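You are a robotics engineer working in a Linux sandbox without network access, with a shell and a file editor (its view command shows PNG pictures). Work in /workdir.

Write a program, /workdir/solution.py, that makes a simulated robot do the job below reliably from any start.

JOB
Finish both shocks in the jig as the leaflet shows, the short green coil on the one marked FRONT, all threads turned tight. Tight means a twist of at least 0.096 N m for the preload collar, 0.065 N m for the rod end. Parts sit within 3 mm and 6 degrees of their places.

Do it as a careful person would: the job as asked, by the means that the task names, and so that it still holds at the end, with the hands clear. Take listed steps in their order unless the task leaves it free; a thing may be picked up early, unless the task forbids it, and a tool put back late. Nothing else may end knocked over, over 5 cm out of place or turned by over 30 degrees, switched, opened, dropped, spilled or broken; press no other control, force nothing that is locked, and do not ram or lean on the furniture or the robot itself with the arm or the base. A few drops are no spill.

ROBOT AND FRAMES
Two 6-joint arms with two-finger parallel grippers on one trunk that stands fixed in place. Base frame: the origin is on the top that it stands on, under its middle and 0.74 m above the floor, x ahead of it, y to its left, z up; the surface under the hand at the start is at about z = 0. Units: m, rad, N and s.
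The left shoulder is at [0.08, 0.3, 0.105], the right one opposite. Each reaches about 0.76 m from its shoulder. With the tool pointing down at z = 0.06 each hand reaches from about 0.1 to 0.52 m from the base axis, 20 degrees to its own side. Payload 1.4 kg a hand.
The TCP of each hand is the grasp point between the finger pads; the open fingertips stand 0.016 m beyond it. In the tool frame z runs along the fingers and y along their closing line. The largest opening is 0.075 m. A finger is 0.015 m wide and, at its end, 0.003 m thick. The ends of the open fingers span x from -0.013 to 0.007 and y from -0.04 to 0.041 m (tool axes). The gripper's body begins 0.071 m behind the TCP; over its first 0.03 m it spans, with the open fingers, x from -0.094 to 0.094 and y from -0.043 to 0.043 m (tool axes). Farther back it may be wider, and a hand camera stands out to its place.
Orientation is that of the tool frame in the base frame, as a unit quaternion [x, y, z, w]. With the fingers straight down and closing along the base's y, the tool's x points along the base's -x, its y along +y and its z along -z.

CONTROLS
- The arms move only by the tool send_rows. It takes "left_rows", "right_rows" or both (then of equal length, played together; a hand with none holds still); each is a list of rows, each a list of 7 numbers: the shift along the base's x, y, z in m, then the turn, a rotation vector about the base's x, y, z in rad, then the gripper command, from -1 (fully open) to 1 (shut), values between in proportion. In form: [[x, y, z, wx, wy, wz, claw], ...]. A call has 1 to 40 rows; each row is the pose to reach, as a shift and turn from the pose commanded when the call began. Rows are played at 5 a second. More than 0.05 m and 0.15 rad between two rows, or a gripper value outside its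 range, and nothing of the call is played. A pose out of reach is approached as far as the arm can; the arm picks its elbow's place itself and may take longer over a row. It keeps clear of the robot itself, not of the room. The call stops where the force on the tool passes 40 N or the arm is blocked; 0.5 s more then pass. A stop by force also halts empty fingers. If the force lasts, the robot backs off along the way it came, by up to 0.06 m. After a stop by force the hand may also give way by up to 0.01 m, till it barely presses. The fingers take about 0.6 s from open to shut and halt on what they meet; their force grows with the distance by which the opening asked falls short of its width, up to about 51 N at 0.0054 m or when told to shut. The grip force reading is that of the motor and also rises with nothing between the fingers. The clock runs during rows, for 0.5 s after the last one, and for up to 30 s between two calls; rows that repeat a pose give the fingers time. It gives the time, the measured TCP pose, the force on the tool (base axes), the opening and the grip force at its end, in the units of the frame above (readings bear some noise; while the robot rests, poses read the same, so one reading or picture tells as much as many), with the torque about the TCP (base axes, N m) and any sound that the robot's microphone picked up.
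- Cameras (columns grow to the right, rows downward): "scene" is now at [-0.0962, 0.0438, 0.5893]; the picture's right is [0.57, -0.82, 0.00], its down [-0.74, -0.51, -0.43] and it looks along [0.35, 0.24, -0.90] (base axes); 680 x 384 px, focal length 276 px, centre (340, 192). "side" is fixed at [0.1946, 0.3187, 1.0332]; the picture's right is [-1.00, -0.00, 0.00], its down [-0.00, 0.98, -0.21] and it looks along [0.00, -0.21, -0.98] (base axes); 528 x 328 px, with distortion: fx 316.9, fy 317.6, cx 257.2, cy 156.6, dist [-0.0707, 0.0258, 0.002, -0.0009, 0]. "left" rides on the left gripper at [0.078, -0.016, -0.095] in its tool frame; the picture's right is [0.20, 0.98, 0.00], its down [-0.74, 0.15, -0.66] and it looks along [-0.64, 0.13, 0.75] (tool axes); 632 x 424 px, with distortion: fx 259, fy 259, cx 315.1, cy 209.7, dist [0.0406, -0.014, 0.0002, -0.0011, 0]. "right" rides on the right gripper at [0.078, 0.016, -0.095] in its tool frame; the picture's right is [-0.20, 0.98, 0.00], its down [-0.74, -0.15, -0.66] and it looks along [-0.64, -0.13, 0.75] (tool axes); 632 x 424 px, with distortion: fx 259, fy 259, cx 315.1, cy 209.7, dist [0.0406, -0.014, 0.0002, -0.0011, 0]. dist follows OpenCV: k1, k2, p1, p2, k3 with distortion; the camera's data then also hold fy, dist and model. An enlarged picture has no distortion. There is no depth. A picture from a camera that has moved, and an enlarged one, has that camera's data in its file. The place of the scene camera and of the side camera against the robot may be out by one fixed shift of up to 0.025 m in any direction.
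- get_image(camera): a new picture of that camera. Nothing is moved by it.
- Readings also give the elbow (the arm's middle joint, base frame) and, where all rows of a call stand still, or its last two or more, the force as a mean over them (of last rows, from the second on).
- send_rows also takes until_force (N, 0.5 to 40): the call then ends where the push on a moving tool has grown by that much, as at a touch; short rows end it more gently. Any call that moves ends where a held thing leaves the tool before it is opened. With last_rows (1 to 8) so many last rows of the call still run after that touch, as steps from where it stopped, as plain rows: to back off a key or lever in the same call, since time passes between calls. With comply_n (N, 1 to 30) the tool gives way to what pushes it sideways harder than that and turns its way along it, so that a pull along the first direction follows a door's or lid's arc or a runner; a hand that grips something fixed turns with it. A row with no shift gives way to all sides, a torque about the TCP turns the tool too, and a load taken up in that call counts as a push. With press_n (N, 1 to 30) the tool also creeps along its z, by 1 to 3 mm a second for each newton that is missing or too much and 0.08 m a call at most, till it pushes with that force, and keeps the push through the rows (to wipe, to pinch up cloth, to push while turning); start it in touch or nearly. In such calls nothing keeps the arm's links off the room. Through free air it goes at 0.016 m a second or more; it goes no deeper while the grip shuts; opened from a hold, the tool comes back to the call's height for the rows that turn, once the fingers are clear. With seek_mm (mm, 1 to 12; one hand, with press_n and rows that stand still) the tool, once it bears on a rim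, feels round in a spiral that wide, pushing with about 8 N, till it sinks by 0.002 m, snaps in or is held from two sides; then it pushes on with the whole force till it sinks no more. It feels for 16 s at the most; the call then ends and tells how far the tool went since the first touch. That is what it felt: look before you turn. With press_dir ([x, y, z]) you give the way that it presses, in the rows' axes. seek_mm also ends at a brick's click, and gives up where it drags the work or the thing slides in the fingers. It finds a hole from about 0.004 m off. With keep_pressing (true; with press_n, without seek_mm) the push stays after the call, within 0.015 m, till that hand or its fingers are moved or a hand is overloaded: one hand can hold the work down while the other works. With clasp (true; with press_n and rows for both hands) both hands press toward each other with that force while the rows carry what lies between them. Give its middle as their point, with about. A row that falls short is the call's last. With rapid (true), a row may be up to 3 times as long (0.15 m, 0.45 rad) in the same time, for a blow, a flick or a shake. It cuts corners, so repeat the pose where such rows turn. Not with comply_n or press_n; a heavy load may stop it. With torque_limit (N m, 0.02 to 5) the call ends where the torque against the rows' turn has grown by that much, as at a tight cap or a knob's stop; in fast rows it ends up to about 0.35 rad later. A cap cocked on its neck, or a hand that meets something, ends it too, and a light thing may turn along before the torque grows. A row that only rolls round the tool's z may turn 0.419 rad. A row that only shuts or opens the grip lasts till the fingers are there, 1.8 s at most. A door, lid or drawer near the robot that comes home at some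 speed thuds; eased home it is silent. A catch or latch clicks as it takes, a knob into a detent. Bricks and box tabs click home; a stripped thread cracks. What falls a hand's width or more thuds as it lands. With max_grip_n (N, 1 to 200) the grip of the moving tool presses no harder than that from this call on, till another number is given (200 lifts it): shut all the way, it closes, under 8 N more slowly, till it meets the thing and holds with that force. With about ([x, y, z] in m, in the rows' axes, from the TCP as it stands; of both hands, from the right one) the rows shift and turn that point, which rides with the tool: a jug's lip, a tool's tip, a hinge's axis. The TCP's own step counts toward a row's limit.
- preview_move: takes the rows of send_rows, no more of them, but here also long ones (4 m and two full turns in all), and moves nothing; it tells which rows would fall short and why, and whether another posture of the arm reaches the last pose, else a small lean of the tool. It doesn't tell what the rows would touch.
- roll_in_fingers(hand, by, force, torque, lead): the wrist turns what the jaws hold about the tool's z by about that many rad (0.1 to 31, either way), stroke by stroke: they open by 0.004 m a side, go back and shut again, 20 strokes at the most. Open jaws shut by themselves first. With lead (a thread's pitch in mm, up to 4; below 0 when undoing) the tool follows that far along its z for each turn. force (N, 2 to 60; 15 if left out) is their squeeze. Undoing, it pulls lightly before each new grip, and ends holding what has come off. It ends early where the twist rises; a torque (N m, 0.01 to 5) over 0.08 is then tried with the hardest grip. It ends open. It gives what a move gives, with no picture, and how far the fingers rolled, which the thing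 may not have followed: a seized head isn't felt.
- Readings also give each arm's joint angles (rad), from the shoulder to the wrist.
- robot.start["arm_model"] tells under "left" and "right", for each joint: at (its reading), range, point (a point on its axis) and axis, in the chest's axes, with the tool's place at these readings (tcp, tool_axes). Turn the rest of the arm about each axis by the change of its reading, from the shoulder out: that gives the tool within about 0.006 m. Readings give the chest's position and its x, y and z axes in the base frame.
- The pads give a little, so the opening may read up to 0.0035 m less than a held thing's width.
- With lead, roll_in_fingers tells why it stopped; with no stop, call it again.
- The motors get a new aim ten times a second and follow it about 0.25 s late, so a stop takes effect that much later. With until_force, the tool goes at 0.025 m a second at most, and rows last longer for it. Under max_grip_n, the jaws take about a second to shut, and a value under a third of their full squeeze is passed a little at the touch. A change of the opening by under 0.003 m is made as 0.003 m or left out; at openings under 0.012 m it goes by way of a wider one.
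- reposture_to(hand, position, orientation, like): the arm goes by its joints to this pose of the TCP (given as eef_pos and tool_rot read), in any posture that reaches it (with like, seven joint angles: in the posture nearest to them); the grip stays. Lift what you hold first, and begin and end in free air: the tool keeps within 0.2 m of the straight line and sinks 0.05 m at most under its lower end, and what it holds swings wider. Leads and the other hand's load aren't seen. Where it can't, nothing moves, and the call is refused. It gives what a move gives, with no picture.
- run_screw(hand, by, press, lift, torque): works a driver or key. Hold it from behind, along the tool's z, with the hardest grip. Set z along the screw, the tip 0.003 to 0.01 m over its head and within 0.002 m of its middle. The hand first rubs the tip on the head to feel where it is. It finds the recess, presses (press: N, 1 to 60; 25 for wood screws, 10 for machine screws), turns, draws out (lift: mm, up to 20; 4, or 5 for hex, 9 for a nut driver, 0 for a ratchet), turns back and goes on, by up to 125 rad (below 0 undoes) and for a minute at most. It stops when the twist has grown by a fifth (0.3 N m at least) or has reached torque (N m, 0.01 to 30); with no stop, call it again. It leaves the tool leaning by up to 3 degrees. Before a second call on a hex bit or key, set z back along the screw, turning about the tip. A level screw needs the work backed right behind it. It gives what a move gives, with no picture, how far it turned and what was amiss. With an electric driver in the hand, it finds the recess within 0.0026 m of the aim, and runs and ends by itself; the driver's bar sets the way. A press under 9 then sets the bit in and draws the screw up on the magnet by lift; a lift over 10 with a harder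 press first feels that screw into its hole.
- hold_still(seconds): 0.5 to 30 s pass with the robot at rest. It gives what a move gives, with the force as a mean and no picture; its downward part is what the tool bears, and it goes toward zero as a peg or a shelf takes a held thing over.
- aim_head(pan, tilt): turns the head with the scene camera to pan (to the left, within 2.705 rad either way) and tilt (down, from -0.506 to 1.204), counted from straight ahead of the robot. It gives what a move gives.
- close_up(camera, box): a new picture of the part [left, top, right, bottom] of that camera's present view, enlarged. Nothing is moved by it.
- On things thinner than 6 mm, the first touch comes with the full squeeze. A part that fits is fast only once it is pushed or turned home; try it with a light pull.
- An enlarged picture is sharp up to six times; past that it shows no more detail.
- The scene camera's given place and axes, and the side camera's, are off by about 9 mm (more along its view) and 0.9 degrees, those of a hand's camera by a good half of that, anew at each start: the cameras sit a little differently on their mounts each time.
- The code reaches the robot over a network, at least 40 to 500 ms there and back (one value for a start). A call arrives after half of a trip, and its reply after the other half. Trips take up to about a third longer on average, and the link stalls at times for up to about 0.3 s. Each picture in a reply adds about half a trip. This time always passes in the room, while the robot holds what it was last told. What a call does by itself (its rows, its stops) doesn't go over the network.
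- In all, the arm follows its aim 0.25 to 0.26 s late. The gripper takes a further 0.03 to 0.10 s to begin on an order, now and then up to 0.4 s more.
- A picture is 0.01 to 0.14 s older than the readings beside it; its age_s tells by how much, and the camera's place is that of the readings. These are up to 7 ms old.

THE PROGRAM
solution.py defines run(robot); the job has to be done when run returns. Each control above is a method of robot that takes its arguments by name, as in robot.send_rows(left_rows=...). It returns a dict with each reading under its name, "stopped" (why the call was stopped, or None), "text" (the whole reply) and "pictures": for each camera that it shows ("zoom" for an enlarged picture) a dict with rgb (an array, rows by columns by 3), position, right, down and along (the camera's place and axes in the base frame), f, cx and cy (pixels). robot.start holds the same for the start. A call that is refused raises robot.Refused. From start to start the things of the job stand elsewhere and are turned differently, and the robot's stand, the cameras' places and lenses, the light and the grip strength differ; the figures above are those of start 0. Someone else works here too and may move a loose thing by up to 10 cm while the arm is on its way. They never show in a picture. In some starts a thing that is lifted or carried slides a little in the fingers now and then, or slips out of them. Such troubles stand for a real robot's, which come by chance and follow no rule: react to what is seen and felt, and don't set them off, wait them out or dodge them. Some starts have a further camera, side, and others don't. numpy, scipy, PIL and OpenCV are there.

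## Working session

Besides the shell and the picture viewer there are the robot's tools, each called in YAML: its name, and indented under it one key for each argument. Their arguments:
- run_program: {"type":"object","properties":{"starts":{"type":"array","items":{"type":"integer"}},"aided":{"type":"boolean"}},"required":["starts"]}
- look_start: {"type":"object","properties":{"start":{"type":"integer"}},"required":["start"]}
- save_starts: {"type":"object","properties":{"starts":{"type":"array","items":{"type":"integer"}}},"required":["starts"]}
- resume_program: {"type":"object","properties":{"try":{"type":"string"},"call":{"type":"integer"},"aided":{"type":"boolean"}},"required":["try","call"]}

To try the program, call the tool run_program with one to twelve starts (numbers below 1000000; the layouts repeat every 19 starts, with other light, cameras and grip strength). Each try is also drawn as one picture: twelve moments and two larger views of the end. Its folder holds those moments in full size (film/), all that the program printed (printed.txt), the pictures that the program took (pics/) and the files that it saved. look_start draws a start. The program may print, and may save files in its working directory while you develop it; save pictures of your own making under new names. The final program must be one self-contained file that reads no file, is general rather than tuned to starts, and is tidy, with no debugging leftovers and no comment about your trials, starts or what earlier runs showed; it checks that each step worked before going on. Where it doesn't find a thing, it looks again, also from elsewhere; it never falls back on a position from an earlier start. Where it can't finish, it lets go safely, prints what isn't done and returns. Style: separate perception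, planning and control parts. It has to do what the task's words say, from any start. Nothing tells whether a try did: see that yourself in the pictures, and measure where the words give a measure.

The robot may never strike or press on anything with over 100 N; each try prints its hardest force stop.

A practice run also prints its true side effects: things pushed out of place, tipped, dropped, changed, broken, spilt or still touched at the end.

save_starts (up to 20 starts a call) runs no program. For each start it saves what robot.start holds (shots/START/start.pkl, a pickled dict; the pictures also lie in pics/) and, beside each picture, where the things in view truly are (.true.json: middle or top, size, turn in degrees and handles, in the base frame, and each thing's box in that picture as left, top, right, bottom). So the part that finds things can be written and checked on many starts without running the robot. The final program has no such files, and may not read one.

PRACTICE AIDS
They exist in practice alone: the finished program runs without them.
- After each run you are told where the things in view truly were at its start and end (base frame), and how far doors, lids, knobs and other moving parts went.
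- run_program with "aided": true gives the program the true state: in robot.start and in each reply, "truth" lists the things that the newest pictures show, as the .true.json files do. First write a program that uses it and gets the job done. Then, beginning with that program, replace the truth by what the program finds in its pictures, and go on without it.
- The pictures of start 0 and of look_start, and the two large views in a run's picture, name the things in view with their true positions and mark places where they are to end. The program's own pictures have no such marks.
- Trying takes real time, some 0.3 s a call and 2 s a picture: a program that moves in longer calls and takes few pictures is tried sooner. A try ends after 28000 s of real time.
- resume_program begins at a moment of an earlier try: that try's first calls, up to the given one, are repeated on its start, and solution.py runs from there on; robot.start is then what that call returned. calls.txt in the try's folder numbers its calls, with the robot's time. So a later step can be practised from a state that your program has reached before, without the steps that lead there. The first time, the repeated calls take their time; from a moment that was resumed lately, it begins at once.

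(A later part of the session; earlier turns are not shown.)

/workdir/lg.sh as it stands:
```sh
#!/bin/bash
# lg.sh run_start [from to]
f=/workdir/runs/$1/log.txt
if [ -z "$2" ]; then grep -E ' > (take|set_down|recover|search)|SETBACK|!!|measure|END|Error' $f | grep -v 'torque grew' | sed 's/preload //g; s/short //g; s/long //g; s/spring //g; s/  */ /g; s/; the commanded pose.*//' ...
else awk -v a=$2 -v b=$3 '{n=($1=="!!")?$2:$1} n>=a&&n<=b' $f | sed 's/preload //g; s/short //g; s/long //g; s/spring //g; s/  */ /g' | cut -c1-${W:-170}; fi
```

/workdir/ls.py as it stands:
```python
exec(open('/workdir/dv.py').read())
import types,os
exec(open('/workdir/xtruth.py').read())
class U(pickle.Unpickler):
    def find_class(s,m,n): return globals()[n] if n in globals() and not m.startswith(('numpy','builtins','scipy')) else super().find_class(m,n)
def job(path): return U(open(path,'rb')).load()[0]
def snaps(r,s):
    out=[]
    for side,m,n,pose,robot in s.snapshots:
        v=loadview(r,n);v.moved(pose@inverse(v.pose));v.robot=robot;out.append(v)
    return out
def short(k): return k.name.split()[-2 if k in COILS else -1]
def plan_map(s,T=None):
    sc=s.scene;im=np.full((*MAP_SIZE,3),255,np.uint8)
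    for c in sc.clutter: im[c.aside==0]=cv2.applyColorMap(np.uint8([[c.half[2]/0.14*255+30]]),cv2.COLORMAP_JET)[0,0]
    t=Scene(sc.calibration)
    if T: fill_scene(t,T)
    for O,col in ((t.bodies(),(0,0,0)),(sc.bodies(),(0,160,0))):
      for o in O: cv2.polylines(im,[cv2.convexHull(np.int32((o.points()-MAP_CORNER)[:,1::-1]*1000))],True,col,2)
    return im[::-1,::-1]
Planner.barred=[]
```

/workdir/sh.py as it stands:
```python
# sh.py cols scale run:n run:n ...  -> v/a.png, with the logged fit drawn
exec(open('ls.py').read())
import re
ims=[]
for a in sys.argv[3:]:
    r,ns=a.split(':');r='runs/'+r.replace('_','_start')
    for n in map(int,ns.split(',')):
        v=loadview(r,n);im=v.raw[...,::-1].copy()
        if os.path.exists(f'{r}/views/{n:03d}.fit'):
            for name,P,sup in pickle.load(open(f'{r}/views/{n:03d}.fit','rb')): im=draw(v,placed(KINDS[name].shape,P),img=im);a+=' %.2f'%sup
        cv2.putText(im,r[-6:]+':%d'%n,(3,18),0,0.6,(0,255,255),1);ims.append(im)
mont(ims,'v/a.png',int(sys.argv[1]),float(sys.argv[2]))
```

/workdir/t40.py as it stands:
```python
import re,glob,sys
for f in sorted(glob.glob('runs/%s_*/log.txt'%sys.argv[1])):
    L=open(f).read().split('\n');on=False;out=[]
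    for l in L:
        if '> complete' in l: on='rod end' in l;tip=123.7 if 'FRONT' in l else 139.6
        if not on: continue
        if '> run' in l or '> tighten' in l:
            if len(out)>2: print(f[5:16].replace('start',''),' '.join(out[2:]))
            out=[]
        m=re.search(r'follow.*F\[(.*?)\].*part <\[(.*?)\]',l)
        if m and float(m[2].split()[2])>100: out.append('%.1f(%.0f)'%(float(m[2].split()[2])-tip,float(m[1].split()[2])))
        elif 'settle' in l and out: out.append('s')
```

run_program:
  starts: [50,69,57,63,64,65,68,70,72,75]
  aided: true

```text
start 50: the program ran to its end; ended at 1627 s after 765 calls; force stops 0; side effects: none; picture: runs/038_start50/film.png
truly, at the start (base frame, m): short green coil middle [0.331, -0.037, 0.034], turned 163.0 degrees; spring cup middle [0.165, -0.009, 0.006], turned 94.0 degrees; long orange coil middle [0.323, 0.132, 0.042], turned 177.0 degrees; spring cup middle [0.196, 0.091, 0.006], turned 51.0 degrees; preload collar middle [0.112, -0.03, 0.005], turned -145.0 degrees; rod end middle [0.341, -0.092, 0.006], turned -82.0 degrees; preload collar middle [0.094, 0.125, 0.005], turned 123.0 degrees; rod end middle [0.117, 0.206, 0.006], turned 7.0 degrees; mug middle [0.52, 0.4, 0.048], turned 130.0 degrees; stripped gear middle [0.259, -0.335, 0.02], turned -90.0 degrees; peg board middle [0.235, -0.168, 0.01], turned -90.0 degrees; peg board middle [0.235, 0.188, 0.01], turned -90.0 degrees; gear board middle [0.215, -0.335, 0.011], turned -90.0 degrees; leaflet middle [0.493, 0.061, 0.133], turned -97.0 degrees; leaflet middle [0.484, -0.5, 0.133], turned -91.0 degrees
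truly, at the end (base frame, m): short green coil middle [0.255, 0.052, 0.075], turned 174.0 degrees; spring cup middle [0.255, 0.053, 0.112], turned 1.0 degrees; long orange coil middle [0.255, -0.031, 0.083], turned 138.0 degrees; spring cup middle [0.255, -0.032, 0.128], turned 25.0 degrees; preload collar middle [0.255, 0.052, 0.036], turned -52.0 degrees; rod end middle [0.255, 0.052, 0.132], turned -77.0 degrees; preload collar middle [0.255, -0.032, 0.036], turned 2.0 degrees; rod end middle [0.255, -0.032, 0.148], turned 138.0 degrees; stripped gear middle [0.259, -0.335, 0.02], turned -90.0 degrees; gear board middle [0.215, -0.335, 0.011], turned -90.0 degrees; peg board middle [0.235, 0.188, 0.01], turned -90.0 degrees; peg board middle [0.235, -0.168, 0.01], turned -90.0 degrees; leaflet middle [0.484, -0.5, 0.133], turned -91.0 degrees; mug middle [0.52, 0.4, 0.048], turned 130.0 degrees; leaflet middle [0.493, 0.061, 0.133], turned -97.0 degrees; scrap tray middle [0.282, -0.67, 0.012], turned -90.0 degrees
Both shocks are finished.

start 69: the program ran to its end; ended at 1737 s after 729 calls; force stops 0; side effects: none; picture: runs/038_start69/film.png
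truly, at the start (base frame, m): short green coil middle [0.331, -0.037, 0.034], turned 163.0 degrees; spring cup middle [0.165, -0.009, 0.006], turned 94.0 degrees; long orange coil middle [0.323, 0.132, 0.042], turned 177.0 degrees; spring cup middle [0.196, 0.091, 0.006], turned 51.0 degrees; preload collar middle [0.112, -0.03, 0.005], turned -145.0 degrees; rod end middle [0.341, -0.092, 0.006], turned -82.0 degrees; preload collar middle [0.094, 0.125, 0.005], turned 123.0 degrees; rod end middle [0.117, 0.206, 0.006], turned 7.0 degrees; mug middle [0.52, 0.4, 0.048], turned 130.0 degrees; stripped gear middle [0.259, -0.335, 0.02], turned -90.0 degrees; peg board middle [0.235, -0.168, 0.01], turned -90.0 degrees; peg board middle [0.235, 0.188, 0.01], turned -90.0 degrees; gear board middle [0.215, -0.335, 0.011], turned -90.0 degrees; leaflet middle [0.493, 0.061, 0.133], turned -97.0 degrees; leaflet middle [0.483, -0.5, 0.133], turned -91.0 degrees
truly, at the end (base frame, m): short green coil middle [0.255, 0.053, 0.075], turned 113.0 degrees; spring cup middle [0.255, 0.052, 0.112], turned 178.0 degrees; long orange coil middle [0.255, -0.031, 0.083], turned 133.0 degrees; spring cup middle [0.255, -0.032, 0.128], turned 28.0 degrees; preload collar middle [0.255, -0.032, 0.036], turned 84.0 degrees; rod end middle [0.255, 0.052, 0.132], turned -75.0 degrees; preload collar middle [0.255, 0.052, 0.036], turned 10.0 degrees; rod end middle [0.255, -0.032, 0.148], turned 9.0 degrees; stripped gear middle [0.259, -0.335, 0.02], turned -90.0 degrees; gear board middle [0.215, -0.335, 0.011], turned -90.0 degrees; peg board middle [0.235, 0.188, 0.01], turned -90.0 degrees; peg board middle [0.235, -0.168, 0.01], turned -90.0 degrees; leaflet middle [0.483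, -0.5, 0.133], turned -91.0 degrees; mug middle [0.52, 0.4, 0.048], turned 130.0 degrees; leaflet middle [0.493, 0.061, 0.133], turned -97.0 degrees; scrap tray middle [0.282, -0.67, 0.012], turned -90.0 degrees
Both shocks are finished.

start 57: the program ran to its end; ended at 1490 s after 728 calls; force stops 0; side effects: none; picture: runs/038_start57/film.png
truly, at the start (base frame, m): short green coil middle [0.362, -0.037, 0.042], turned -96.0 degrees; spring cup middle [0.166, 0.072, 0.006], turned 87.0 degrees; long orange coil middle [0.313, 0.446, 0.042], turned 141.0 degrees; spring cup middle [0.191, 0.021, 0.006], turned -13.0 degrees; preload collar middle [0.163, -0.058, 0.005], turned -114.0 degrees; rod end middle [0.06, -0.124, 0.006], turned -133.0 degrees; preload collar middle [0.371, 0.381, 0.009], turned -68.0 degrees; rod end middle [0.399, 0.063, 0.006], turned -108.0 degrees; peg board middle [0.328, 0.315, 0.01], turned -81.0 degrees; stripped gear middle [0.309, -0.235, 0.02], turned -90.0 degrees; leaflet middle [0.529, -0.4, 0.133], turned -90.0 degrees; gear board middle [0.265, -0.235, 0.011], turned -90.0 degrees; leaflet middle [0.556, 0.183, 0.133], turned -85.0 degrees; new gear middle [0.221, -0.235, 0.02], turned -90.0 degrees; peg board middle [0.322, -0.06, 0.01], turned -96.0 degrees; mug middle [0.57, 0.5, 0.048], turned 130.0 degrees
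truly, at the end (base frame, m): short green coil middle [0.306, 0.152, 0.075], turned -27.0 degrees; spring cup middle [0.305, 0.068, 0.128], turned 63.0 degrees; long orange coil middle [0.305, 0.068, 0.083], turned 36.0 degrees; spring cup middle [0.305, 0.152, 0.112], turned -13.0 degrees; preload collar middle [0.305, 0.152, 0.037], turned -43.0 degrees; rod end middle [0.456, 0.039, 0.007], turned -168.0 degrees; preload collar middle [0.305, 0.068, 0.037], turned -69.0 degrees; rod end middle [0.305, 0.152, 0.132], turned 0.0 degrees; peg board middle [0.328, 0.315, 0.01], turned -81.0 degrees; new gear middle [0.221, -0.235, 0.02], turned -90.0 degrees; stripped gear middle [0.309, -0.235, 0.02], turned -90.0 degrees; gear board middle [0.265, -0.235, 0.011], turned -90.0 degrees; leaflet middle [0.529, -0.4, 0.133], turned -90.0 degrees; scrap tray middle [0.332, -0.57, 0.012], turned -90.0 degrees; leaflet middle [0.556, 0.183, 0.133], turned -85.0 degrees; clutch board middle [0.205, -0.605, 0.011], turned -90.0 degrees
REAR preload collar: the preload collar is not where it was; trying again
FRONT rod end: the rod end is not on its thread; trying again
Stopped: no rod end was found.
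Not done: REAR rod end.

start 63: the program ran to its end; ended at 1708 s after 860 calls; force stops 9, the hardest at 49 N; side effects: none; picture: runs/038_start63/film.png
truly, at the start (base frame, m): short green coil middle [0.23, -0.138, 0.042], turned -79.0 degrees; spring cup middle [0.349, -0.126, 0.006], turned 154.0 degrees; long orange coil middle [0.307, 0.175, 0.05], turned -117.0 degrees; spring cup middle [0.313, 0.301, 0.006], turned -99.0 degrees; preload collar middle [0.252, 0.009, 0.005], turned 72.0 degrees; rod end middle [0.344, -0.01, 0.006], turned 35.0 degrees; preload collar middle [0.177, 0.214, 0.005], turned -10.0 degrees; rod end middle [0.366, 0.235, 0.006], turned 89.0 degrees; stripped gear middle [0.309, -0.335, 0.02], turned -90.0 degrees; gear board middle [0.265, -0.335, 0.011], turned -90.0 degrees; peg board middle [0.285, 0.188, 0.01], turned -90.0 degrees; new gear middle [0.221, -0.335, 0.02], turned -90.0 degrees; mug middle [0.57, 0.4, 0.048], turned 130.0 degrees; leaflet middle [0.529, -0.5, 0.133], turned -90.0 degrees; peg board middle [0.198, -0.172, 0.01], turned -79.0 degrees; leaflet middle [0.534, -0.008, 0.133], turned -87.0 degrees
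truly, at the end (base frame, m): short green coil middle [0.306, 0.052, 0.075], turned -81.0 degrees; spring cup middle [0.305, 0.052, 0.112], turned 158.0 degrees; long orange coil middle [0.305, -0.032, 0.083], turned -113.0 degrees; spring cup middle [0.305, -0.032, 0.128], turned 46.0 degrees; preload collar middle [0.305, -0.032, 0.036], turned 91.0 degrees; rod end middle [0.305, -0.032, 0.148], turned 126.0 degrees; preload collar middle [0.305, 0.052, 0.036], turned -82.0 degrees; rod end middle [0.305, 0.052, 0.132], turned -51.0 degrees; stripped gear middle [0.309, -0.335, 0.02], turned -90.0 degrees; new gear middle [0.221, -0.335, 0.02], turned -90.0 degrees; gear board middle [0.265, -0.335, 0.011], turned -90.0 degrees; peg board middle [0.285, 0.188, 0.01], turned -90.0 degrees; peg board middle [0.198, -0.171, 0.01], turned -78.0 degrees; leaflet middle [0.529, -0.5, 0.133], turned -90.0 degrees; mug middle [0.57, 0.4, 0.048], turned 130.0 degrees; scrap tray middle [0.332, -0.67, 0.012], turned -90.0 degrees
REAR rod end: stopped in row 7 (left hand): the force on the tool passed its limit at 49 N (the readings are from after the stop); the commanded pose is now the measured one; trying again
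REAR rod end: stopped in row 4 (left hand): the force on the tool passed its limit at 45 N (the readings are from after the stop); the commanded pose is now the measured one; trying again
REAR rod end: stopped in row 5 (left hand): the force on the tool passed its limit at 46 N (the readings are from after the stop); the commanded pose is now the measured one; trying again
REAR rod end: stopped in row 4 (left hand): the force on the tool passed its limit at 44 N (the readings are from after the stop); the commanded pose is now the measured one; trying again
REAR rod end: stopped in row 5 (left hand): the force on the tool passed its limit at 40 N (the readings are from after the stop); the commanded pose is now the measured one; trying again
REAR rod end: stopped in row 5 (left hand): the force on the tool passed its limit at 44 N (the readings are from after the stop); the commanded pose is now the measured one; trying again
REAR rod end: stopped in row 5 (left hand): the force on the tool passed its limit at 40 N (the readings are from after the stop); the commanded pose is now the measured one; trying again
REAR rod end: stopped in row 4 (left hand): the force on the tool passed its limit at 42 N (the readings are from after the stop); the commanded pose is now the measured one; trying again
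REAR rod end: stopped in row 4 (left hand): the force on the tool passed its limit at 45 N (the readings are from after the stop); the commanded pose is now the measured one; trying again
REAR rod end: stopped in row 5 (left hand): the held thing left the tool; the commanded pose is now the measured one; trying again
Both shocks are finished.

start 64: the program ran to its end; ended at 1625 s after 695 calls; force stops 0; side effects: none; picture: runs/038_start64/film.png
truly, at the start (base frame, m): short green coil middle [0.316, -0.135, 0.042], turned -99.0 degrees; spring cup middle [0.237, -0.136, 0.017], turned 179.0 degrees; long orange coil middle [0.223, 0.166, 0.05], turned -119.0 degrees; spring cup middle [0.153, -0.056, 0.006], turned 157.0 degrees; preload collar middle [0.143, -0.143, 0.005], turned 51.0 degrees; rod end middle [0.216, -0.27, 0.006], turned 16.0 degrees; preload collar middle [0.355, 0.149, 0.005], turned -34.0 degrees; rod end middle [0.281, 0.277, 0.006], turned 0.0 degrees; stripped gear middle [0.309, -0.335, 0.02], turned -90.0 degrees; gear board middle [0.265, -0.335, 0.011], turned -90.0 degrees; new gear middle [0.221, -0.335, 0.02], turned -90.0 degrees; mug middle [0.57, 0.4, 0.048], turned 130.0 degrees; peg board middle [0.274, -0.155, 0.01], turned -99.0 degrees; leaflet middle [0.529, -0.5, 0.133], turned -90.0 degrees; peg board middle [0.177, 0.161, 0.01], turned -119.0 degrees; leaflet middle [0.535, 0.02, 0.133], turned -100.0 degrees
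truly, at the end (base frame, m): short green coil middle [0.305, 0.052, 0.075], turned -99.0 degrees; spring cup middle [0.306, -0.032, 0.128], turned -90.0 degrees; long orange coil middle [0.305, -0.032, 0.083], turned -135.0 degrees; spring cup middle [0.305, 0.052, 0.112], turned -155.0 degrees; preload collar middle [0.305, 0.052, 0.036], turned 173.0 degrees; rod end middle [0.305, -0.032, 0.148], turned 81.0 degrees; preload collar middle [0.305, -0.032, 0.036], turned -103.0 degrees; rod end middle [0.305, 0.052, 0.132], turned -79.0 degrees; stripped gear middle [0.309, -0.335, 0.02], turned -90.0 degrees; new gear middle [0.221, -0.335, 0.02], turned -90.0 degrees; gear board middle [0.265, -0.335, 0.011], turned -90.0 degrees; peg board middle [0.274, -0.155, 0.01], turned -99.0 degrees; peg board middle [0.176, 0.158, 0.01], turned -121.0 degrees; leaflet middle [0.529, -0.5, 0.133], turned -90.0 degrees; mug middle [0.57, 0.4, 0.048], turned 130.0 degrees; scrap tray middle [0.332, -0.67, 0.012], turned -90.0 degrees
Both shocks are finished.

start 65: the program ran to its end; ended at 1512 s after 675 calls; force stops 0; side effects: none; picture: runs/038_start65/film.png
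truly, at the start (base frame, m): short green coil middle [0.409, 0.054, 0.034], turned -83.0 degrees; spring cup middle [0.097, -0.153, 0.006], turned -165.0 degrees; long orange coil middle [0.378, 0.425, 0.042], turned 145.0 degrees; spring cup middle [0.262, 0.082, 0.006], turned 157.0 degrees; preload collar middle [0.217, 0.143, 0.005], turned -93.0 degrees; rod end middle [0.111, -0.083, 0.006], turned 177.0 degrees; preload collar middle [0.183, 0.224, 0.005], turned -173.0 degrees; rod end middle [0.413, 0.133, 0.006], turned 160.0 degrees; stripped gear middle [0.309, -0.235, 0.02], turned -90.0 degrees; peg board middle [0.285, 0.288, 0.01], turned -90.0 degrees; leaflet middle [0.529, -0.4, 0.133], turned -90.0 degrees; gear board middle [0.265, -0.235, 0.011], turned -90.0 degrees; new gear middle [0.221, -0.235, 0.02], turned -90.0 degrees; leaflet middle [0.558, 0.107, 0.133], turned -95.0 degrees; mug middle [0.57, 0.5, 0.048], turned 130.0 degrees; peg board middle [0.285, -0.068, 0.01], turned -90.0 degrees
truly, at the end (base frame, m): short green coil middle [0.305, 0.151, 0.075], turned -31.0 degrees; spring cup middle [0.305, 0.152, 0.112], turned -10.0 degrees; long orange coil middle [0.305, 0.068, 0.083], turned 96.0 degrees; spring cup middle [0.305, 0.068, 0.128], turned -178.0 degrees; preload collar middle [0.305, 0.152, 0.036], turned -63.0 degrees; rod end middle [0.305, 0.152, 0.132], turned 52.0 degrees; preload collar middle [0.305, 0.068, 0.036], turned 115.0 degrees; rod end middle [0.305, 0.068, 0.148], turned -6.0 degrees; peg board middle [0.285, 0.288, 0.01], turned -90.0 degrees; stripped gear middle [0.309, -0.235, 0.02], turned -90.0 degrees; new gear middle [0.221, -0.235, 0.02], turned -90.0 degrees; gear board middle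 [0.265, -0.235, 0.011], turned -90.0 degrees; leaflet middle [0.529, -0.4, 0.133], turned -90.0 degrees; scrap tray middle [0.332, -0.57, 0.012], turned -90.0 degrees; peg board middle [0.285, -0.068, 0.01], turned -90.0 degrees; clutch board middle [0.205, -0.605, 0.011], turned -90.0 degrees
REAR preload collar: the preload collar is not where it was; trying again
Both shocks are finished.

start 68: the program ran to its end; ended at 1364 s after 673 calls; force stops 0; side effects: none; picture: runs/038_start68/film.png
truly, at the start (base frame, m): short green coil middle [0.323, -0.141, 0.042], turned -90.0 degrees; spring cup middle [0.388, -0.05, 0.006], turned -89.0 degrees; long orange coil middle [0.241, 0.114, 0.05], turned -50.0 degrees; spring cup middle [0.213, 0.343, 0.006], turned -76.0 degrees; preload collar middle [0.1, -0.14, 0.005], turned 41.0 degrees; rod end middle [0.183, -0.039, 0.006], turned 83.0 degrees; preload collar middle [0.393, 0.11, 0.005], turned -67.0 degrees; rod end middle [0.169, -0.138, 0.006], turned 50.0 degrees; stripped gear middle [0.309, -0.335, 0.02], turned -90.0 degrees; gear board middle [0.265, -0.335, 0.011], turned -90.0 degrees; peg board middle [0.285, -0.168, 0.01], turned -90.0 degrees; new gear middle [0.221, -0.335, 0.02], turned -90.0 degrees; mug middle [0.57, 0.4, 0.048], turned 130.0 degrees; leaflet middle [0.529, -0.5, 0.133], turned -90.0 degrees; leaflet middle [0.546, 0.081, 0.133], turned -94.0 degrees; peg board middle [0.208, 0.073, 0.01], turned -106.0 degrees
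truly, at the end (base frame, m): short green coil middle [0.305, 0.052, 0.075], turned -77.0 degrees; spring cup middle [0.305, 0.052, 0.112], turned -33.0 degrees; long orange coil middle [0.305, -0.032, 0.083], turned -73.0 degrees; spring cup middle [0.306, -0.032, 0.128], turned 140.0 degrees; preload collar middle [0.305, 0.052, 0.036], turned -169.0 degrees; rod end middle [0.305, -0.032, 0.148], turned 11.0 degrees; preload collar middle [0.305, -0.032, 0.036], turned -68.0 degrees; rod end middle [0.305, 0.052, 0.132], turned 53.0 degrees; stripped gear middle [0.309, -0.335, 0.02], turned -90.0 degrees; new gear middle [0.221, -0.335, 0.02], turned -90.0 degrees; gear board middle [0.265, -0.335, 0.011], turned -90.0 degrees; peg board middle [0.285, -0.167, 0.01], turned -89.0 degrees; leaflet middle [0.529, -0.5, 0.133], turned -90.0 degrees; peg board middle [0.208, 0.073, 0.01], turned -106.0 degrees; mug middle [0.57, 0.4, 0.048], turned 130.0 degrees; leaflet middle [0.546, 0.081, 0.133], turned -94.0 degrees
Both shocks are finished.

start 70: the program ran to its end; ended at 1646 s after 736 calls; force stops 0; side effects: none; picture: runs/038_start70/film.png
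truly, at the start (base frame, m): short green coil middle [0.247, -0.088, 0.034], turned 3.0 degrees; spring cup middle [0.137, -0.14, 0.006], turned -113.0 degrees; long orange coil middle [0.424, 0.158, 0.013], turned 163.0 degrees; spring cup middle [0.174, -0.086, 0.006], turned 118.0 degrees; preload collar middle [0.391, -0.204, 0.005], turned -172.0 degrees; rod end middle [0.369, -0.012, 0.006], turned -29.0 degrees; preload collar middle [0.48, 0.175, 0.005], turned -8.0 degrees; rod end middle [0.141, 0.175, 0.006], turned -30.0 degrees; peg board middle [0.285, -0.268, 0.01], turned -90.0 degrees; stripped gear middle [0.309, -0.435, 0.02], turned -90.0 degrees; mug middle [0.57, 0.3, 0.048], turned 130.0 degrees; gear board middle [0.265, -0.435, 0.011], turned -90.0 degrees; new gear middle [0.221, -0.435, 0.02], turned -90.0 degrees; peg board middle [0.295, 0.079, 0.01], turned -100.0 degrees; leaflet middle [0.556, -0.072, 0.133], turned -87.0 degrees; leaflet middle [0.529, -0.6, 0.133], turned -90.0 degrees
truly, at the end (base frame, m): short green coil middle [0.305, -0.048, 0.075], turned -80.0 degrees; spring cup middle [0.305, -0.132, 0.128], turned -37.0 degrees; long orange coil middle [0.305, -0.132, 0.083], turned -176.0 degrees; spring cup middle [0.305, -0.048, 0.112], turned 155.0 degrees; preload collar middle [0.305, -0.048, 0.036], turned 150.0 degrees; rod end middle [0.305, -0.132, 0.148], turned 59.0 degrees; preload collar middle [0.305, -0.132, 0.037], turned -158.0 degrees; rod end middle [0.305, -0.048, 0.132], turned -61.0 degrees; peg board middle [0.285, -0.268, 0.01], turned -90.0 degrees; stripped gear middle [0.309, -0.435, 0.02], turned -90.0 degrees; new gear middle [0.221, -0.435, 0.02], turned -90.0 degrees; gear board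 middle [0.265, -0.435, 0.011], turned -90.0 degrees; peg board middle [0.295, 0.079, 0.01], turned -100.0 degrees; mug middle [0.57, 0.3, 0.048], turned 130.0 degrees; leaflet middle [0.556, -0.072, 0.133], turned -87.0 degrees; leaflet middle [0.529, -0.6, 0.133], turned -90.0 degrees
FRONT preload collar: the preload collar is not where it was; trying again
REAR long orange coil: the long orange coil is not where it was; trying again
FRONT rod end: the hand is held up; trying again
Both shocks are finished.

start 72: the program ran to its end; ended at 1625 s after 783 calls; force stops 0; side effects: none; picture: runs/038_start72/film.png
truly, at the start (base frame, m): short green coil middle [0.343, -0.208, 0.013], turned -116.0 degrees; spring cup middle [0.153, -0.253, 0.006], turned -130.0 degrees; long orange coil middle [0.351, 0.2, 0.042], turned 129.0 degrees; spring cup middle [0.215, -0.102, 0.006], turned -132.0 degrees; preload collar middle [0.225, -0.224, 0.009], turned -49.0 degrees; rod end middle [0.396, -0.359, 0.006], turned -57.0 degrees; preload collar middle [0.186, 0.236, 0.005], turned -81.0 degrees; rod end middle [0.224, 0.109, 0.014], turned -170.0 degrees; peg board middle [0.286, -0.281, 0.01], turned -87.0 degrees; stripped gear middle [0.309, -0.435, 0.02], turned -90.0 degrees; gear board middle [0.265, -0.435, 0.011], turned -90.0 degrees; new gear middle [0.221, -0.435, 0.02], turned -90.0 degrees; mug middle [0.57, 0.3, 0.048], turned 130.0 degrees; leaflet middle [0.472, -0.102, 0.133], turned -88.0 degrees; peg board middle [0.27, 0.102, 0.01], turned -96.0 degrees; leaflet middle [0.529, -0.6, 0.133], turned -90.0 degrees
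truly, at the end (base frame, m): short green coil middle [0.306, -0.048, 0.075], turned -116.0 degrees; spring cup middle [0.305, -0.132, 0.128], turned -173.0 degrees; long orange coil middle [0.305, -0.132, 0.083], turned 153.0 degrees; spring cup middle [0.305, -0.048, 0.112], turned -85.0 degrees; preload collar middle [0.305, -0.048, 0.036], turned -149.0 degrees; preload collar middle [0.305, -0.132, 0.036], turned 175.0 degrees; rod end middle [0.305, -0.132, 0.148], turned 23.0 degrees; peg board middle [0.286, -0.281, 0.01], turned -87.0 degrees; stripped gear middle [0.309, -0.435, 0.02], turned -90.0 degrees; new gear middle [0.221, -0.435, 0.02], turned -90.0 degrees; gear board middle [0.265, -0.435, 0.011], turned -90.0 degrees; peg board middle [0.27, 0.102, 0.01], turned -96.0 degrees; leaflet middle [0.472, -0.102, 0.133], turned -88.0 degrees; mug middle [0.57, 0.3, 0.048], turned 130.0 degrees; leaflet middle [0.529, -0.6, 0.133], turned -90.0 degrees
Both shocks are finished.

start 75: the program ran to its end; ended at 1537 s after 747 calls; force stops 0; side effects: none; picture: runs/038_start75/film.png
truly, at the start (base frame, m): short green coil middle [0.339, -0.098, 0.034], turned -150.0 degrees; spring cup middle [0.403, -0.079, 0.006], turned 77.0 degrees; long orange coil middle [0.389, 0.047, 0.042], turned -144.0 degrees; spring cup middle [0.261, 0.036, 0.006], turned 136.0 degrees; preload collar middle [0.401, -0.159, 0.005], turned 178.0 degrees; rod end middle [0.13, -0.196, 0.006], turned 103.0 degrees; preload collar middle [0.463, 0.282, 0.005], turned 43.0 degrees; rod end middle [0.205, -0.042, 0.006], turned 17.0 degrees; stripped gear middle [0.309, -0.335, 0.02], turned -90.0 degrees; gear board middle [0.265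, -0.335, 0.011], turned -90.0 degrees; peg board middle [0.285, 0.188, 0.01], turned -90.0 degrees; peg board middle [0.285, -0.168, 0.01], turned -90.0 degrees; new gear middle [0.221, -0.335, 0.02], turned -90.0 degrees; mug middle [0.57, 0.4, 0.048], turned 130.0 degrees; leaflet middle [0.529, -0.5, 0.133], turned -90.0 degrees; leaflet middle [0.554, 0.001, 0.133], turned -90.0 degrees
truly, at the end (base frame, m): short green coil middle [0.305, 0.052, 0.075], turned -136.0 degrees; spring cup middle [0.305, 0.053, 0.112], turned 133.0 degrees; long orange coil middle [0.305, -0.032, 0.083], turned -163.0 degrees; spring cup middle [0.305, -0.032, 0.128], turned 134.0 degrees; preload collar middle [0.305, -0.032, 0.036], turned 178.0 degrees; rod end middle [0.305, -0.032, 0.148], turned 39.0 degrees; preload collar middle [0.305, 0.052, 0.036], turned -16.0 degrees; rod end middle [0.305, 0.052, 0.132], turned -42.0 degrees; stripped gear middle [0.309, -0.335, 0.02], turned -90.0 degrees; new gear middle [0.221, -0.335, 0.02], turned -90.0 degrees; gear board middle [0.265, -0.335, 0.011], turned -90.0 degrees; peg board middle [0.285, 0.188, 0.01], turned -90.0 degrees; peg board middle [0.285, -0.168, 0.01], turned -90.0 degrees; leaflet middle [0.529, -0.5, 0.133], turned -90.0 degrees; mug middle [0.57, 0.4, 0.048], turned 130.0 degrees; scrap tray middle [0.332, -0.67, 0.012], turned -90.0 degrees
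FRONT spring cup: the spring cup is not where it was; trying again
Both shocks are finished.
```

```bash
cd /workdir; grep -h "END tilts" runs/038_*/log.txt | tr -d "'(),"; python t40.py 038 | grep "_57\|_63\|_70\|_72" | cut -c1-200; ./lg.sh 038_start72 | tail -8; ./lg.sh 038_start63 | sed -n '/measure rod end FRONT/,$p' | grep -v "recover\|SETBACK" | cut -c1-110 | head -14; ./lg.sh 038_start57 | tail -14
```

```text
END tilts [coil 0 cup 0 coil 0 cup 0 collar 0 end 0 collar 0 end 0]
END tilts [coil 0 cup 0 coil 0 cup 0 collar 0 end 86 collar 0 end 0]
END tilts [coil 0 cup 0 coil 0 cup 0 collar 0 end 0 collar 0 end 0]
END tilts [coil 0 cup 0 coil 0 cup 0 collar 0 end 0 collar 0 end 0]
END tilts [coil 0 cup 0 coil 0 cup 0 collar 0 end 0 collar 0 end 0]
END tilts [coil 0 cup 0 coil 0 cup 0 collar 0 end 0 collar 0 end 0]
END tilts [coil 0 cup 0 coil 0 cup 0 collar 0 end 0 collar 0 end 0]
END tilts [coil 0 cup 0 coil 180 cup 0 collar 0 end 0 collar 0 end 0]
END tilts [coil 0 cup 0 coil 0 cup 0 collar 0 end 0 collar 0 end 0]
END tilts [coil 0 cup 0 coil 0 cup 0 collar 0 end 0 collar 0 end 0]
038_57 s -0.8(2) 1.0(-2) s -0.7(2) -0.5(1) -0.4(-1) 5.6(-2) s s -1.5(2) 0.1(-2) s -0.4(1) -1.8(-0) -3.2(-0) -2.0(-5) s 0.3(1)
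038_57 s 3.2(4) 9.1(-1) s 1.0(3) 0.6(3)
038_63 s 3.2(2) 5.3(-2) s 5.6(3) 5.9(2) 6.0(2) 7.3(-0) s s 5.1(4) 6.5(-1) s 4.9(3) 2.5(2) 2.4(3)
038_63 s 1.0(1) 4.1(-0) s 1.6(3) 1.6(2) 1.4(2) 2.1(-2) s s 2.8(2) 4.9(-1) s 3.8(2) 1.2(3) 1.3(2)
038_70 s 0.6(3) 3.2(-3) s 1.0(2) -2.3(1) -5.0(-0) 7.8(-1) s s -2.3(4) -1.3(-5) s 12.8(-3) 39.7(-1)
038_70 s 0.9(2) 3.6(-1) s -1.7(2) -1.7(2)
038_70 s 0.0(2) 1.6(-2) s 1.0(2) 0.7(1) -2.0(2) -1.9(2)
038_72 s 4.3(2) 5.1(-5) s 7.2(3) 7.1(4) 7.2(3) 9.5(-1) s s 6.4(4) s 6.6(5) 3.8(3) 3.6(3)
038_72 s 2.9(2) 3.9(-2) s 2.8(2) 2.8(2) -0.3(1) -0.1(2)
 536 > take Pick(right rod end<[ 400. -354.2 8.1] z[-0.82 -0.55 -0.16]> 3.50 th-59 w23 True) t=977
 655 measure rod end FRONT -> 0.0011
 655 > take Pick(right rod end<[220. 94.6 15.4] z[-0.16 0.98 -0.1 ]> 1.85 th116 w22 False) t=1294
 672 > set_down right REAR t=1330
 679 > take Pick(left rod end<[106.3 -93.9 7.6] z[ 0.93 0.33 -0.14]> 3.92 th92 w23 True) t=1346
 781 measure rod end REAR -> 0.0003
END tilts [('coil', 0), ('cup', 0), ('coil', 0), ('cup', 0), ('collar', 0), ('end', 0), ('collar', 0), ('end', 0)]
END cpu 81.137700082
 660 measure rod end FRONT -> 0.0014
 660 > take Pick(left rod end<[351.6 -0.3 6.9] z[ 0.55 -0.83 -0.1 ]> -0.68 th115 w27 False) t=1229
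 674 > set_down left REAR t=1258
 !! 675 send_rows stopped in row 7 (left hand): the force on the tool passed its limit at 49 N (the readings a
 677 > set_down left REAR t=1270
 !! 678 send_rows stopped in row 4 (left hand): the force on the tool passed its limit at 45 N (the readings a
 680 > set_down left REAR t=1279
 !! 681 send_rows stopped in row 5 (left hand): the force on the tool passed its limit at 46 N (the readings a
 683 > set_down left REAR t=1288
 !! 684 send_rows stopped in row 4 (left hand): the force on the tool passed its limit at 44 N (the readings a
 686 > set_down left REAR t=1297
 !! 687 send_rows stopped in row 5 (left hand): the force on the tool passed its limit at 40 N (the readings a
 689 > set_down left REAR t=1306
 !! 690 send_rows stopped in row 5 (left hand): the force on the tool passed its limit at 44 N (the readings a
 470 SETBACK in settle: the hand is held up
 !! 472 send_rows None ['heard: thud, thud']
 482 SETBACK in stroke: the rod end is not on its thread
 485 SETBACK in run: the rod end is not on its thread
 485 SETBACK in tighten: the rod end is not on its thread
 485 > recover t=946
 503 measure rod end FRONT -> None
 503 > search [0.31 0.16 0. ] 0.1200 8 t=976
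 526 > take Pick(left rod end<[415.1 73.3 7.5] z[-0.95 0.29 -0.13]> 1.92 th-67 w23 True) t=1026
 637 measure rod end FRONT -> 0.0014
 637 > search [0.31 0.12 0. ] 0.4000 30 t=1308
 if self.advance(kind, shock) and self.confirm(kind, shock, felt=kind is ROD_END):
END tilts [('coil', 0), ('cup', 0), ('coil', 0), ('cup', 0), ('collar', 0), ('end', 86), ('collar', 0), ('end', 0)]
END cpu 102.689074786
```

```bash
cd /workdir && W=185 ./lg.sh 038_start57 448 473 | grep -v fit_part; echo; W=200 ./lg.sh 038_start63 666 679; W=200 ./lg.sh 038_start63 700 712 | tail -12; python sh.py 3 0.65 038_63:$(ls runs/038_start63/views/*.pkl | sed 's/.*\///; s/.pkl//' | awk '$1>=662&&$1<=675' | paste -sd,) 038_57:$(ls runs/038_start57/views/*.fit | sed 's/.*\///; s/.fit//' | awk '$1>=448&&$1<=470' | tail -2| paste -sd,)
```

```text
 450 settle -> [ 1. -0.8 -1.1 0. 0.1 0.1]
 451 follow -> lag [1.3 1.5 7.3] j[ 2 9 12 -8 0 0] F[0.9 0.4 1.6] M[-0.05 0.05 0.02] gap 13.2 part <[311.6 160.4 123. ] z[-0. -0.01 1. ]>
 452 follow -> lag [1.1 1.3 7. ] j[ 1 8 10 -3 -1 0] F[0.8 1.8 0.9] M[-0.03 0.01 0. ] gap 13.2 part <[310.1 161.9 123.2] z[-0.01 -0.02 1. ]>
 453 follow -> lag [1.7 2.3 6.4] j[ 3 -1 10 15 3 -1] F[ 0. 1.1 -0.9] M[-0.01 -0.04 0.02] gap 13.2 part <[310.4 163.1 123.3] z[-0.01 -0.03 1. ]>
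 454 follow -> lag [-0.6 -1.9 -5.4] j[ -1 -5 -10 4 -2 0] F[ 0.2 -2.2 -1.6] M[0.04 0. 0.02] gap 13.2 part <[310. 161.5 129.3] z[-0.01 -0.02 1. ]>
 455 settle -> [-0.1 -0.1 1.2 -0.1 -0.1 0.1]
 457 check_hold right -> rod end<[21.2 0.1 10.7] z[-1. 0. 0.06]>([0.309, 0.151, 0.149], 120.0, 1, {'foot
 459 settle -> [ 0.2 0.1 0.3 0.3 -0.2 -0. ]
 460 follow -> lag [-0.1 1.5 6.5] j[-2 6 9 2 -5 4] F[ 0.7 -0.7 2.2] M[-0.06 0.02 0.03] gap 13.2 part <[306.1 164. 122.2] z[-0. -0.01 1. ]>
 461 follow -> lag [ -0.4 -1.3 -10.8] j[ -1 -17 -10 4 -2 -1] F[ 0. 0.3 -1.8] M[ 0.04 -0.01 -0.03] gap 13.2 part <[305.8 163. 123.8] z[0. 0.01 1. ]>
 464 settle -> [ 0.4 0.1 -1.6 -0.3 -0. -0. ]
 465 follow -> lag [-0.7 0.1 7.6] j[-2 16 2 -5 1 5] F[-0.2 -1.4 1.4] M[-0.02 0.01 0.02] gap 13.2 part <[307.4 159.2 123.3] z[-0. -0.01 1. ]>
 466 follow -> lag [-0. 1.5 5.7] j[ 1 10 5 -5 6 -5] F[ 1.2 1.9 -0.4] M[ 0.02 -0.03 -0.02] gap 13.2 part <[306.4 162.1 121.9] z[-0. -0.02 1. ]>
 467 follow -> lag [-0.6 1.7 3.7] j[ 3 11 0 -8 19 -6] F[ 1. 2.4 -0.1] M[-0.07 0.02 0.01] gap 13.2 part <[305.4 162.4 120.5] z[-0. -0.01 1. ]>
 468 follow -> lag [ -0.1 -0.4 -12.7] j[ 1 -19 -7 -5 3 -9] F[ 1.4 0.8 -5.1] M[0.22 0. 0.04] gap 13.2 part <[305.3 162.3 121.7] z[0.01 0.01 1. ]>
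 470 SETBACK in settle: the hand is held up
 471 follow -> lag [-1.3 -0.5 6.5] j[-2 17 -2 -5 -2 -5] F[0.4 0.3 0.8] M[0. 0.02 0.02] gap 13.2 part <[308.1 161.4 124. ] z[-0. -0.02 1. ]>
 !! 472 send_rows None ['heard: thud, thud']
 473 follow -> lag [-0.8 -2.3 -5.2] j[ -1 -2 -13 5 -2 -2] F[ 0.1 -0.6 -2.6] M[ 0.02 -0.02 -0.01] gap 25.2
 473 > tighten rod end FRONT t=921
 473 strokes rod end FRONT -> Strokes(left p10 [ 70. -130.])
 473 strokes rod end FRONT -> Strokes(left p10 [ 70. -130.])
 473 > run t=921

 666 settle -> [ 0.4 -0.7 0.4 -0.1 -0.4 -0.4]
 667 fit_part rod end -> Fit(0.74,157,<[350.4 -6.3 6.7] z[ 0.57 -0.81 -0.1 ]>)
 670 settle -> [ 0.4 -1.1 5.8 -1. -0.3 -0.1]
 672 follow -> lag [ -7.8 -0.5 -34.4] j[ 9 -43 -71 71 -14 -13] F[-2.8 -1.8 -9.6] M[-0.09 -0.14 -0.15] gap 9.6 part <[343.6 -5.4 9.8] z[ 0.55 -0.83 -0.14]>
 673 fit_part rod end -> Fit(0.11,17,<[343.9 -5. 9.8] z[ 0.55 -0.83 -0.08]>)
 674 fit_part rod end -> Fit(0.54,117,<[343.8 4.2 5.9] z[ 0.5 -0.87 -0.03]>)
 674 check_hold left -> rod end<[22.9 -7.5 12.2] z[-0.78 0.49 0.4 ]>([0.342, -0.001, 0.006], -30.0, 98, {'fo
 674 > set_down left REAR t=1258
 !! 675 send_rows stopped in row 7 (left hand): the force on the tool passed its limit at 49 N (the readings are from after the stop); the commanded pose is now the measured one ['stopped in row 7 (le
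 675 SETBACK in set_down: stopped in row 7 (left hand): the force on the tool passed its limit at 49 N (the readings are from after the stop); the commanded pose is now the measured one
 675 > recover t=1267
 677 follow -> lag [ 1.1 2.3 -31. ] j[ 5 -64 -20 32 20 -34] F[ -5.3 2.3 -16.3] M[ 0.05 0. -0.1 ] gap 9.2 part <[342. -4.3 12. ] z[ 0.55 -0.81 -0.17]>
 677 > set_down left REAR t=1270
 !! 678 send_rows stopped in row 4 (left hand): the force on the tool passed its limit at 45 N (the readings are from after the stop); the commanded pose is now the measured one ['stopped in row 4 (le
 678 SETBACK in set_down: stopped in row 4 (left hand): the force on the tool passed its limit at 45 N (the readings are from after the stop); the commanded pose is now the measured one
 678 > recover t=1276
 701 follow -> lag [ 0.4 0.4 -27.8] j[ -1 -40 -46 55 1 -3] F[ -8.6 5.8 -13.9] M[ 0.05 -0.22 -0.04] gap 7.9 part <[346.4 -0.2 18.8] z[ 0.42 -0.85 -0.32]>
 701 > set_down left REAR t=1344
 !! 702 send_rows stopped in row 5 (left hand): the held thing left the tool; the commanded pose is now the measured one ['stopped in row 5 (left hand): the held thing left the tool; the commanded pos
 702 SETBACK in set_down: stopped in row 5 (left hand): the held thing left the tool; the commanded pose is now the measured one
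 702 > recover t=1351
 704 > search [ 0.38 -0.04 0.21] 0.1200 8 t=1353
 706 visit [ 0.38 -0.05 0.01] -> right
 708 fit_part rod end -> Fit(0.89,86,<[362.1 5.7 5.8] z[-0.51 -0.85 -0.13]>)
 708 > take Pick(right rod end<[362.1 5.7 7.5] z[-0.51 -0.85 -0.13]> 0.87 th-84 w19 False) t=1359
 711 settle -> [ 1.3 0.2 1.1 0.5 -0.1 -0. ]
 712 fit_part rod end -> Fit(0.86,130,<[362. 5.9 6.5] z[-0.5 -0.84 -0.18]>)
```

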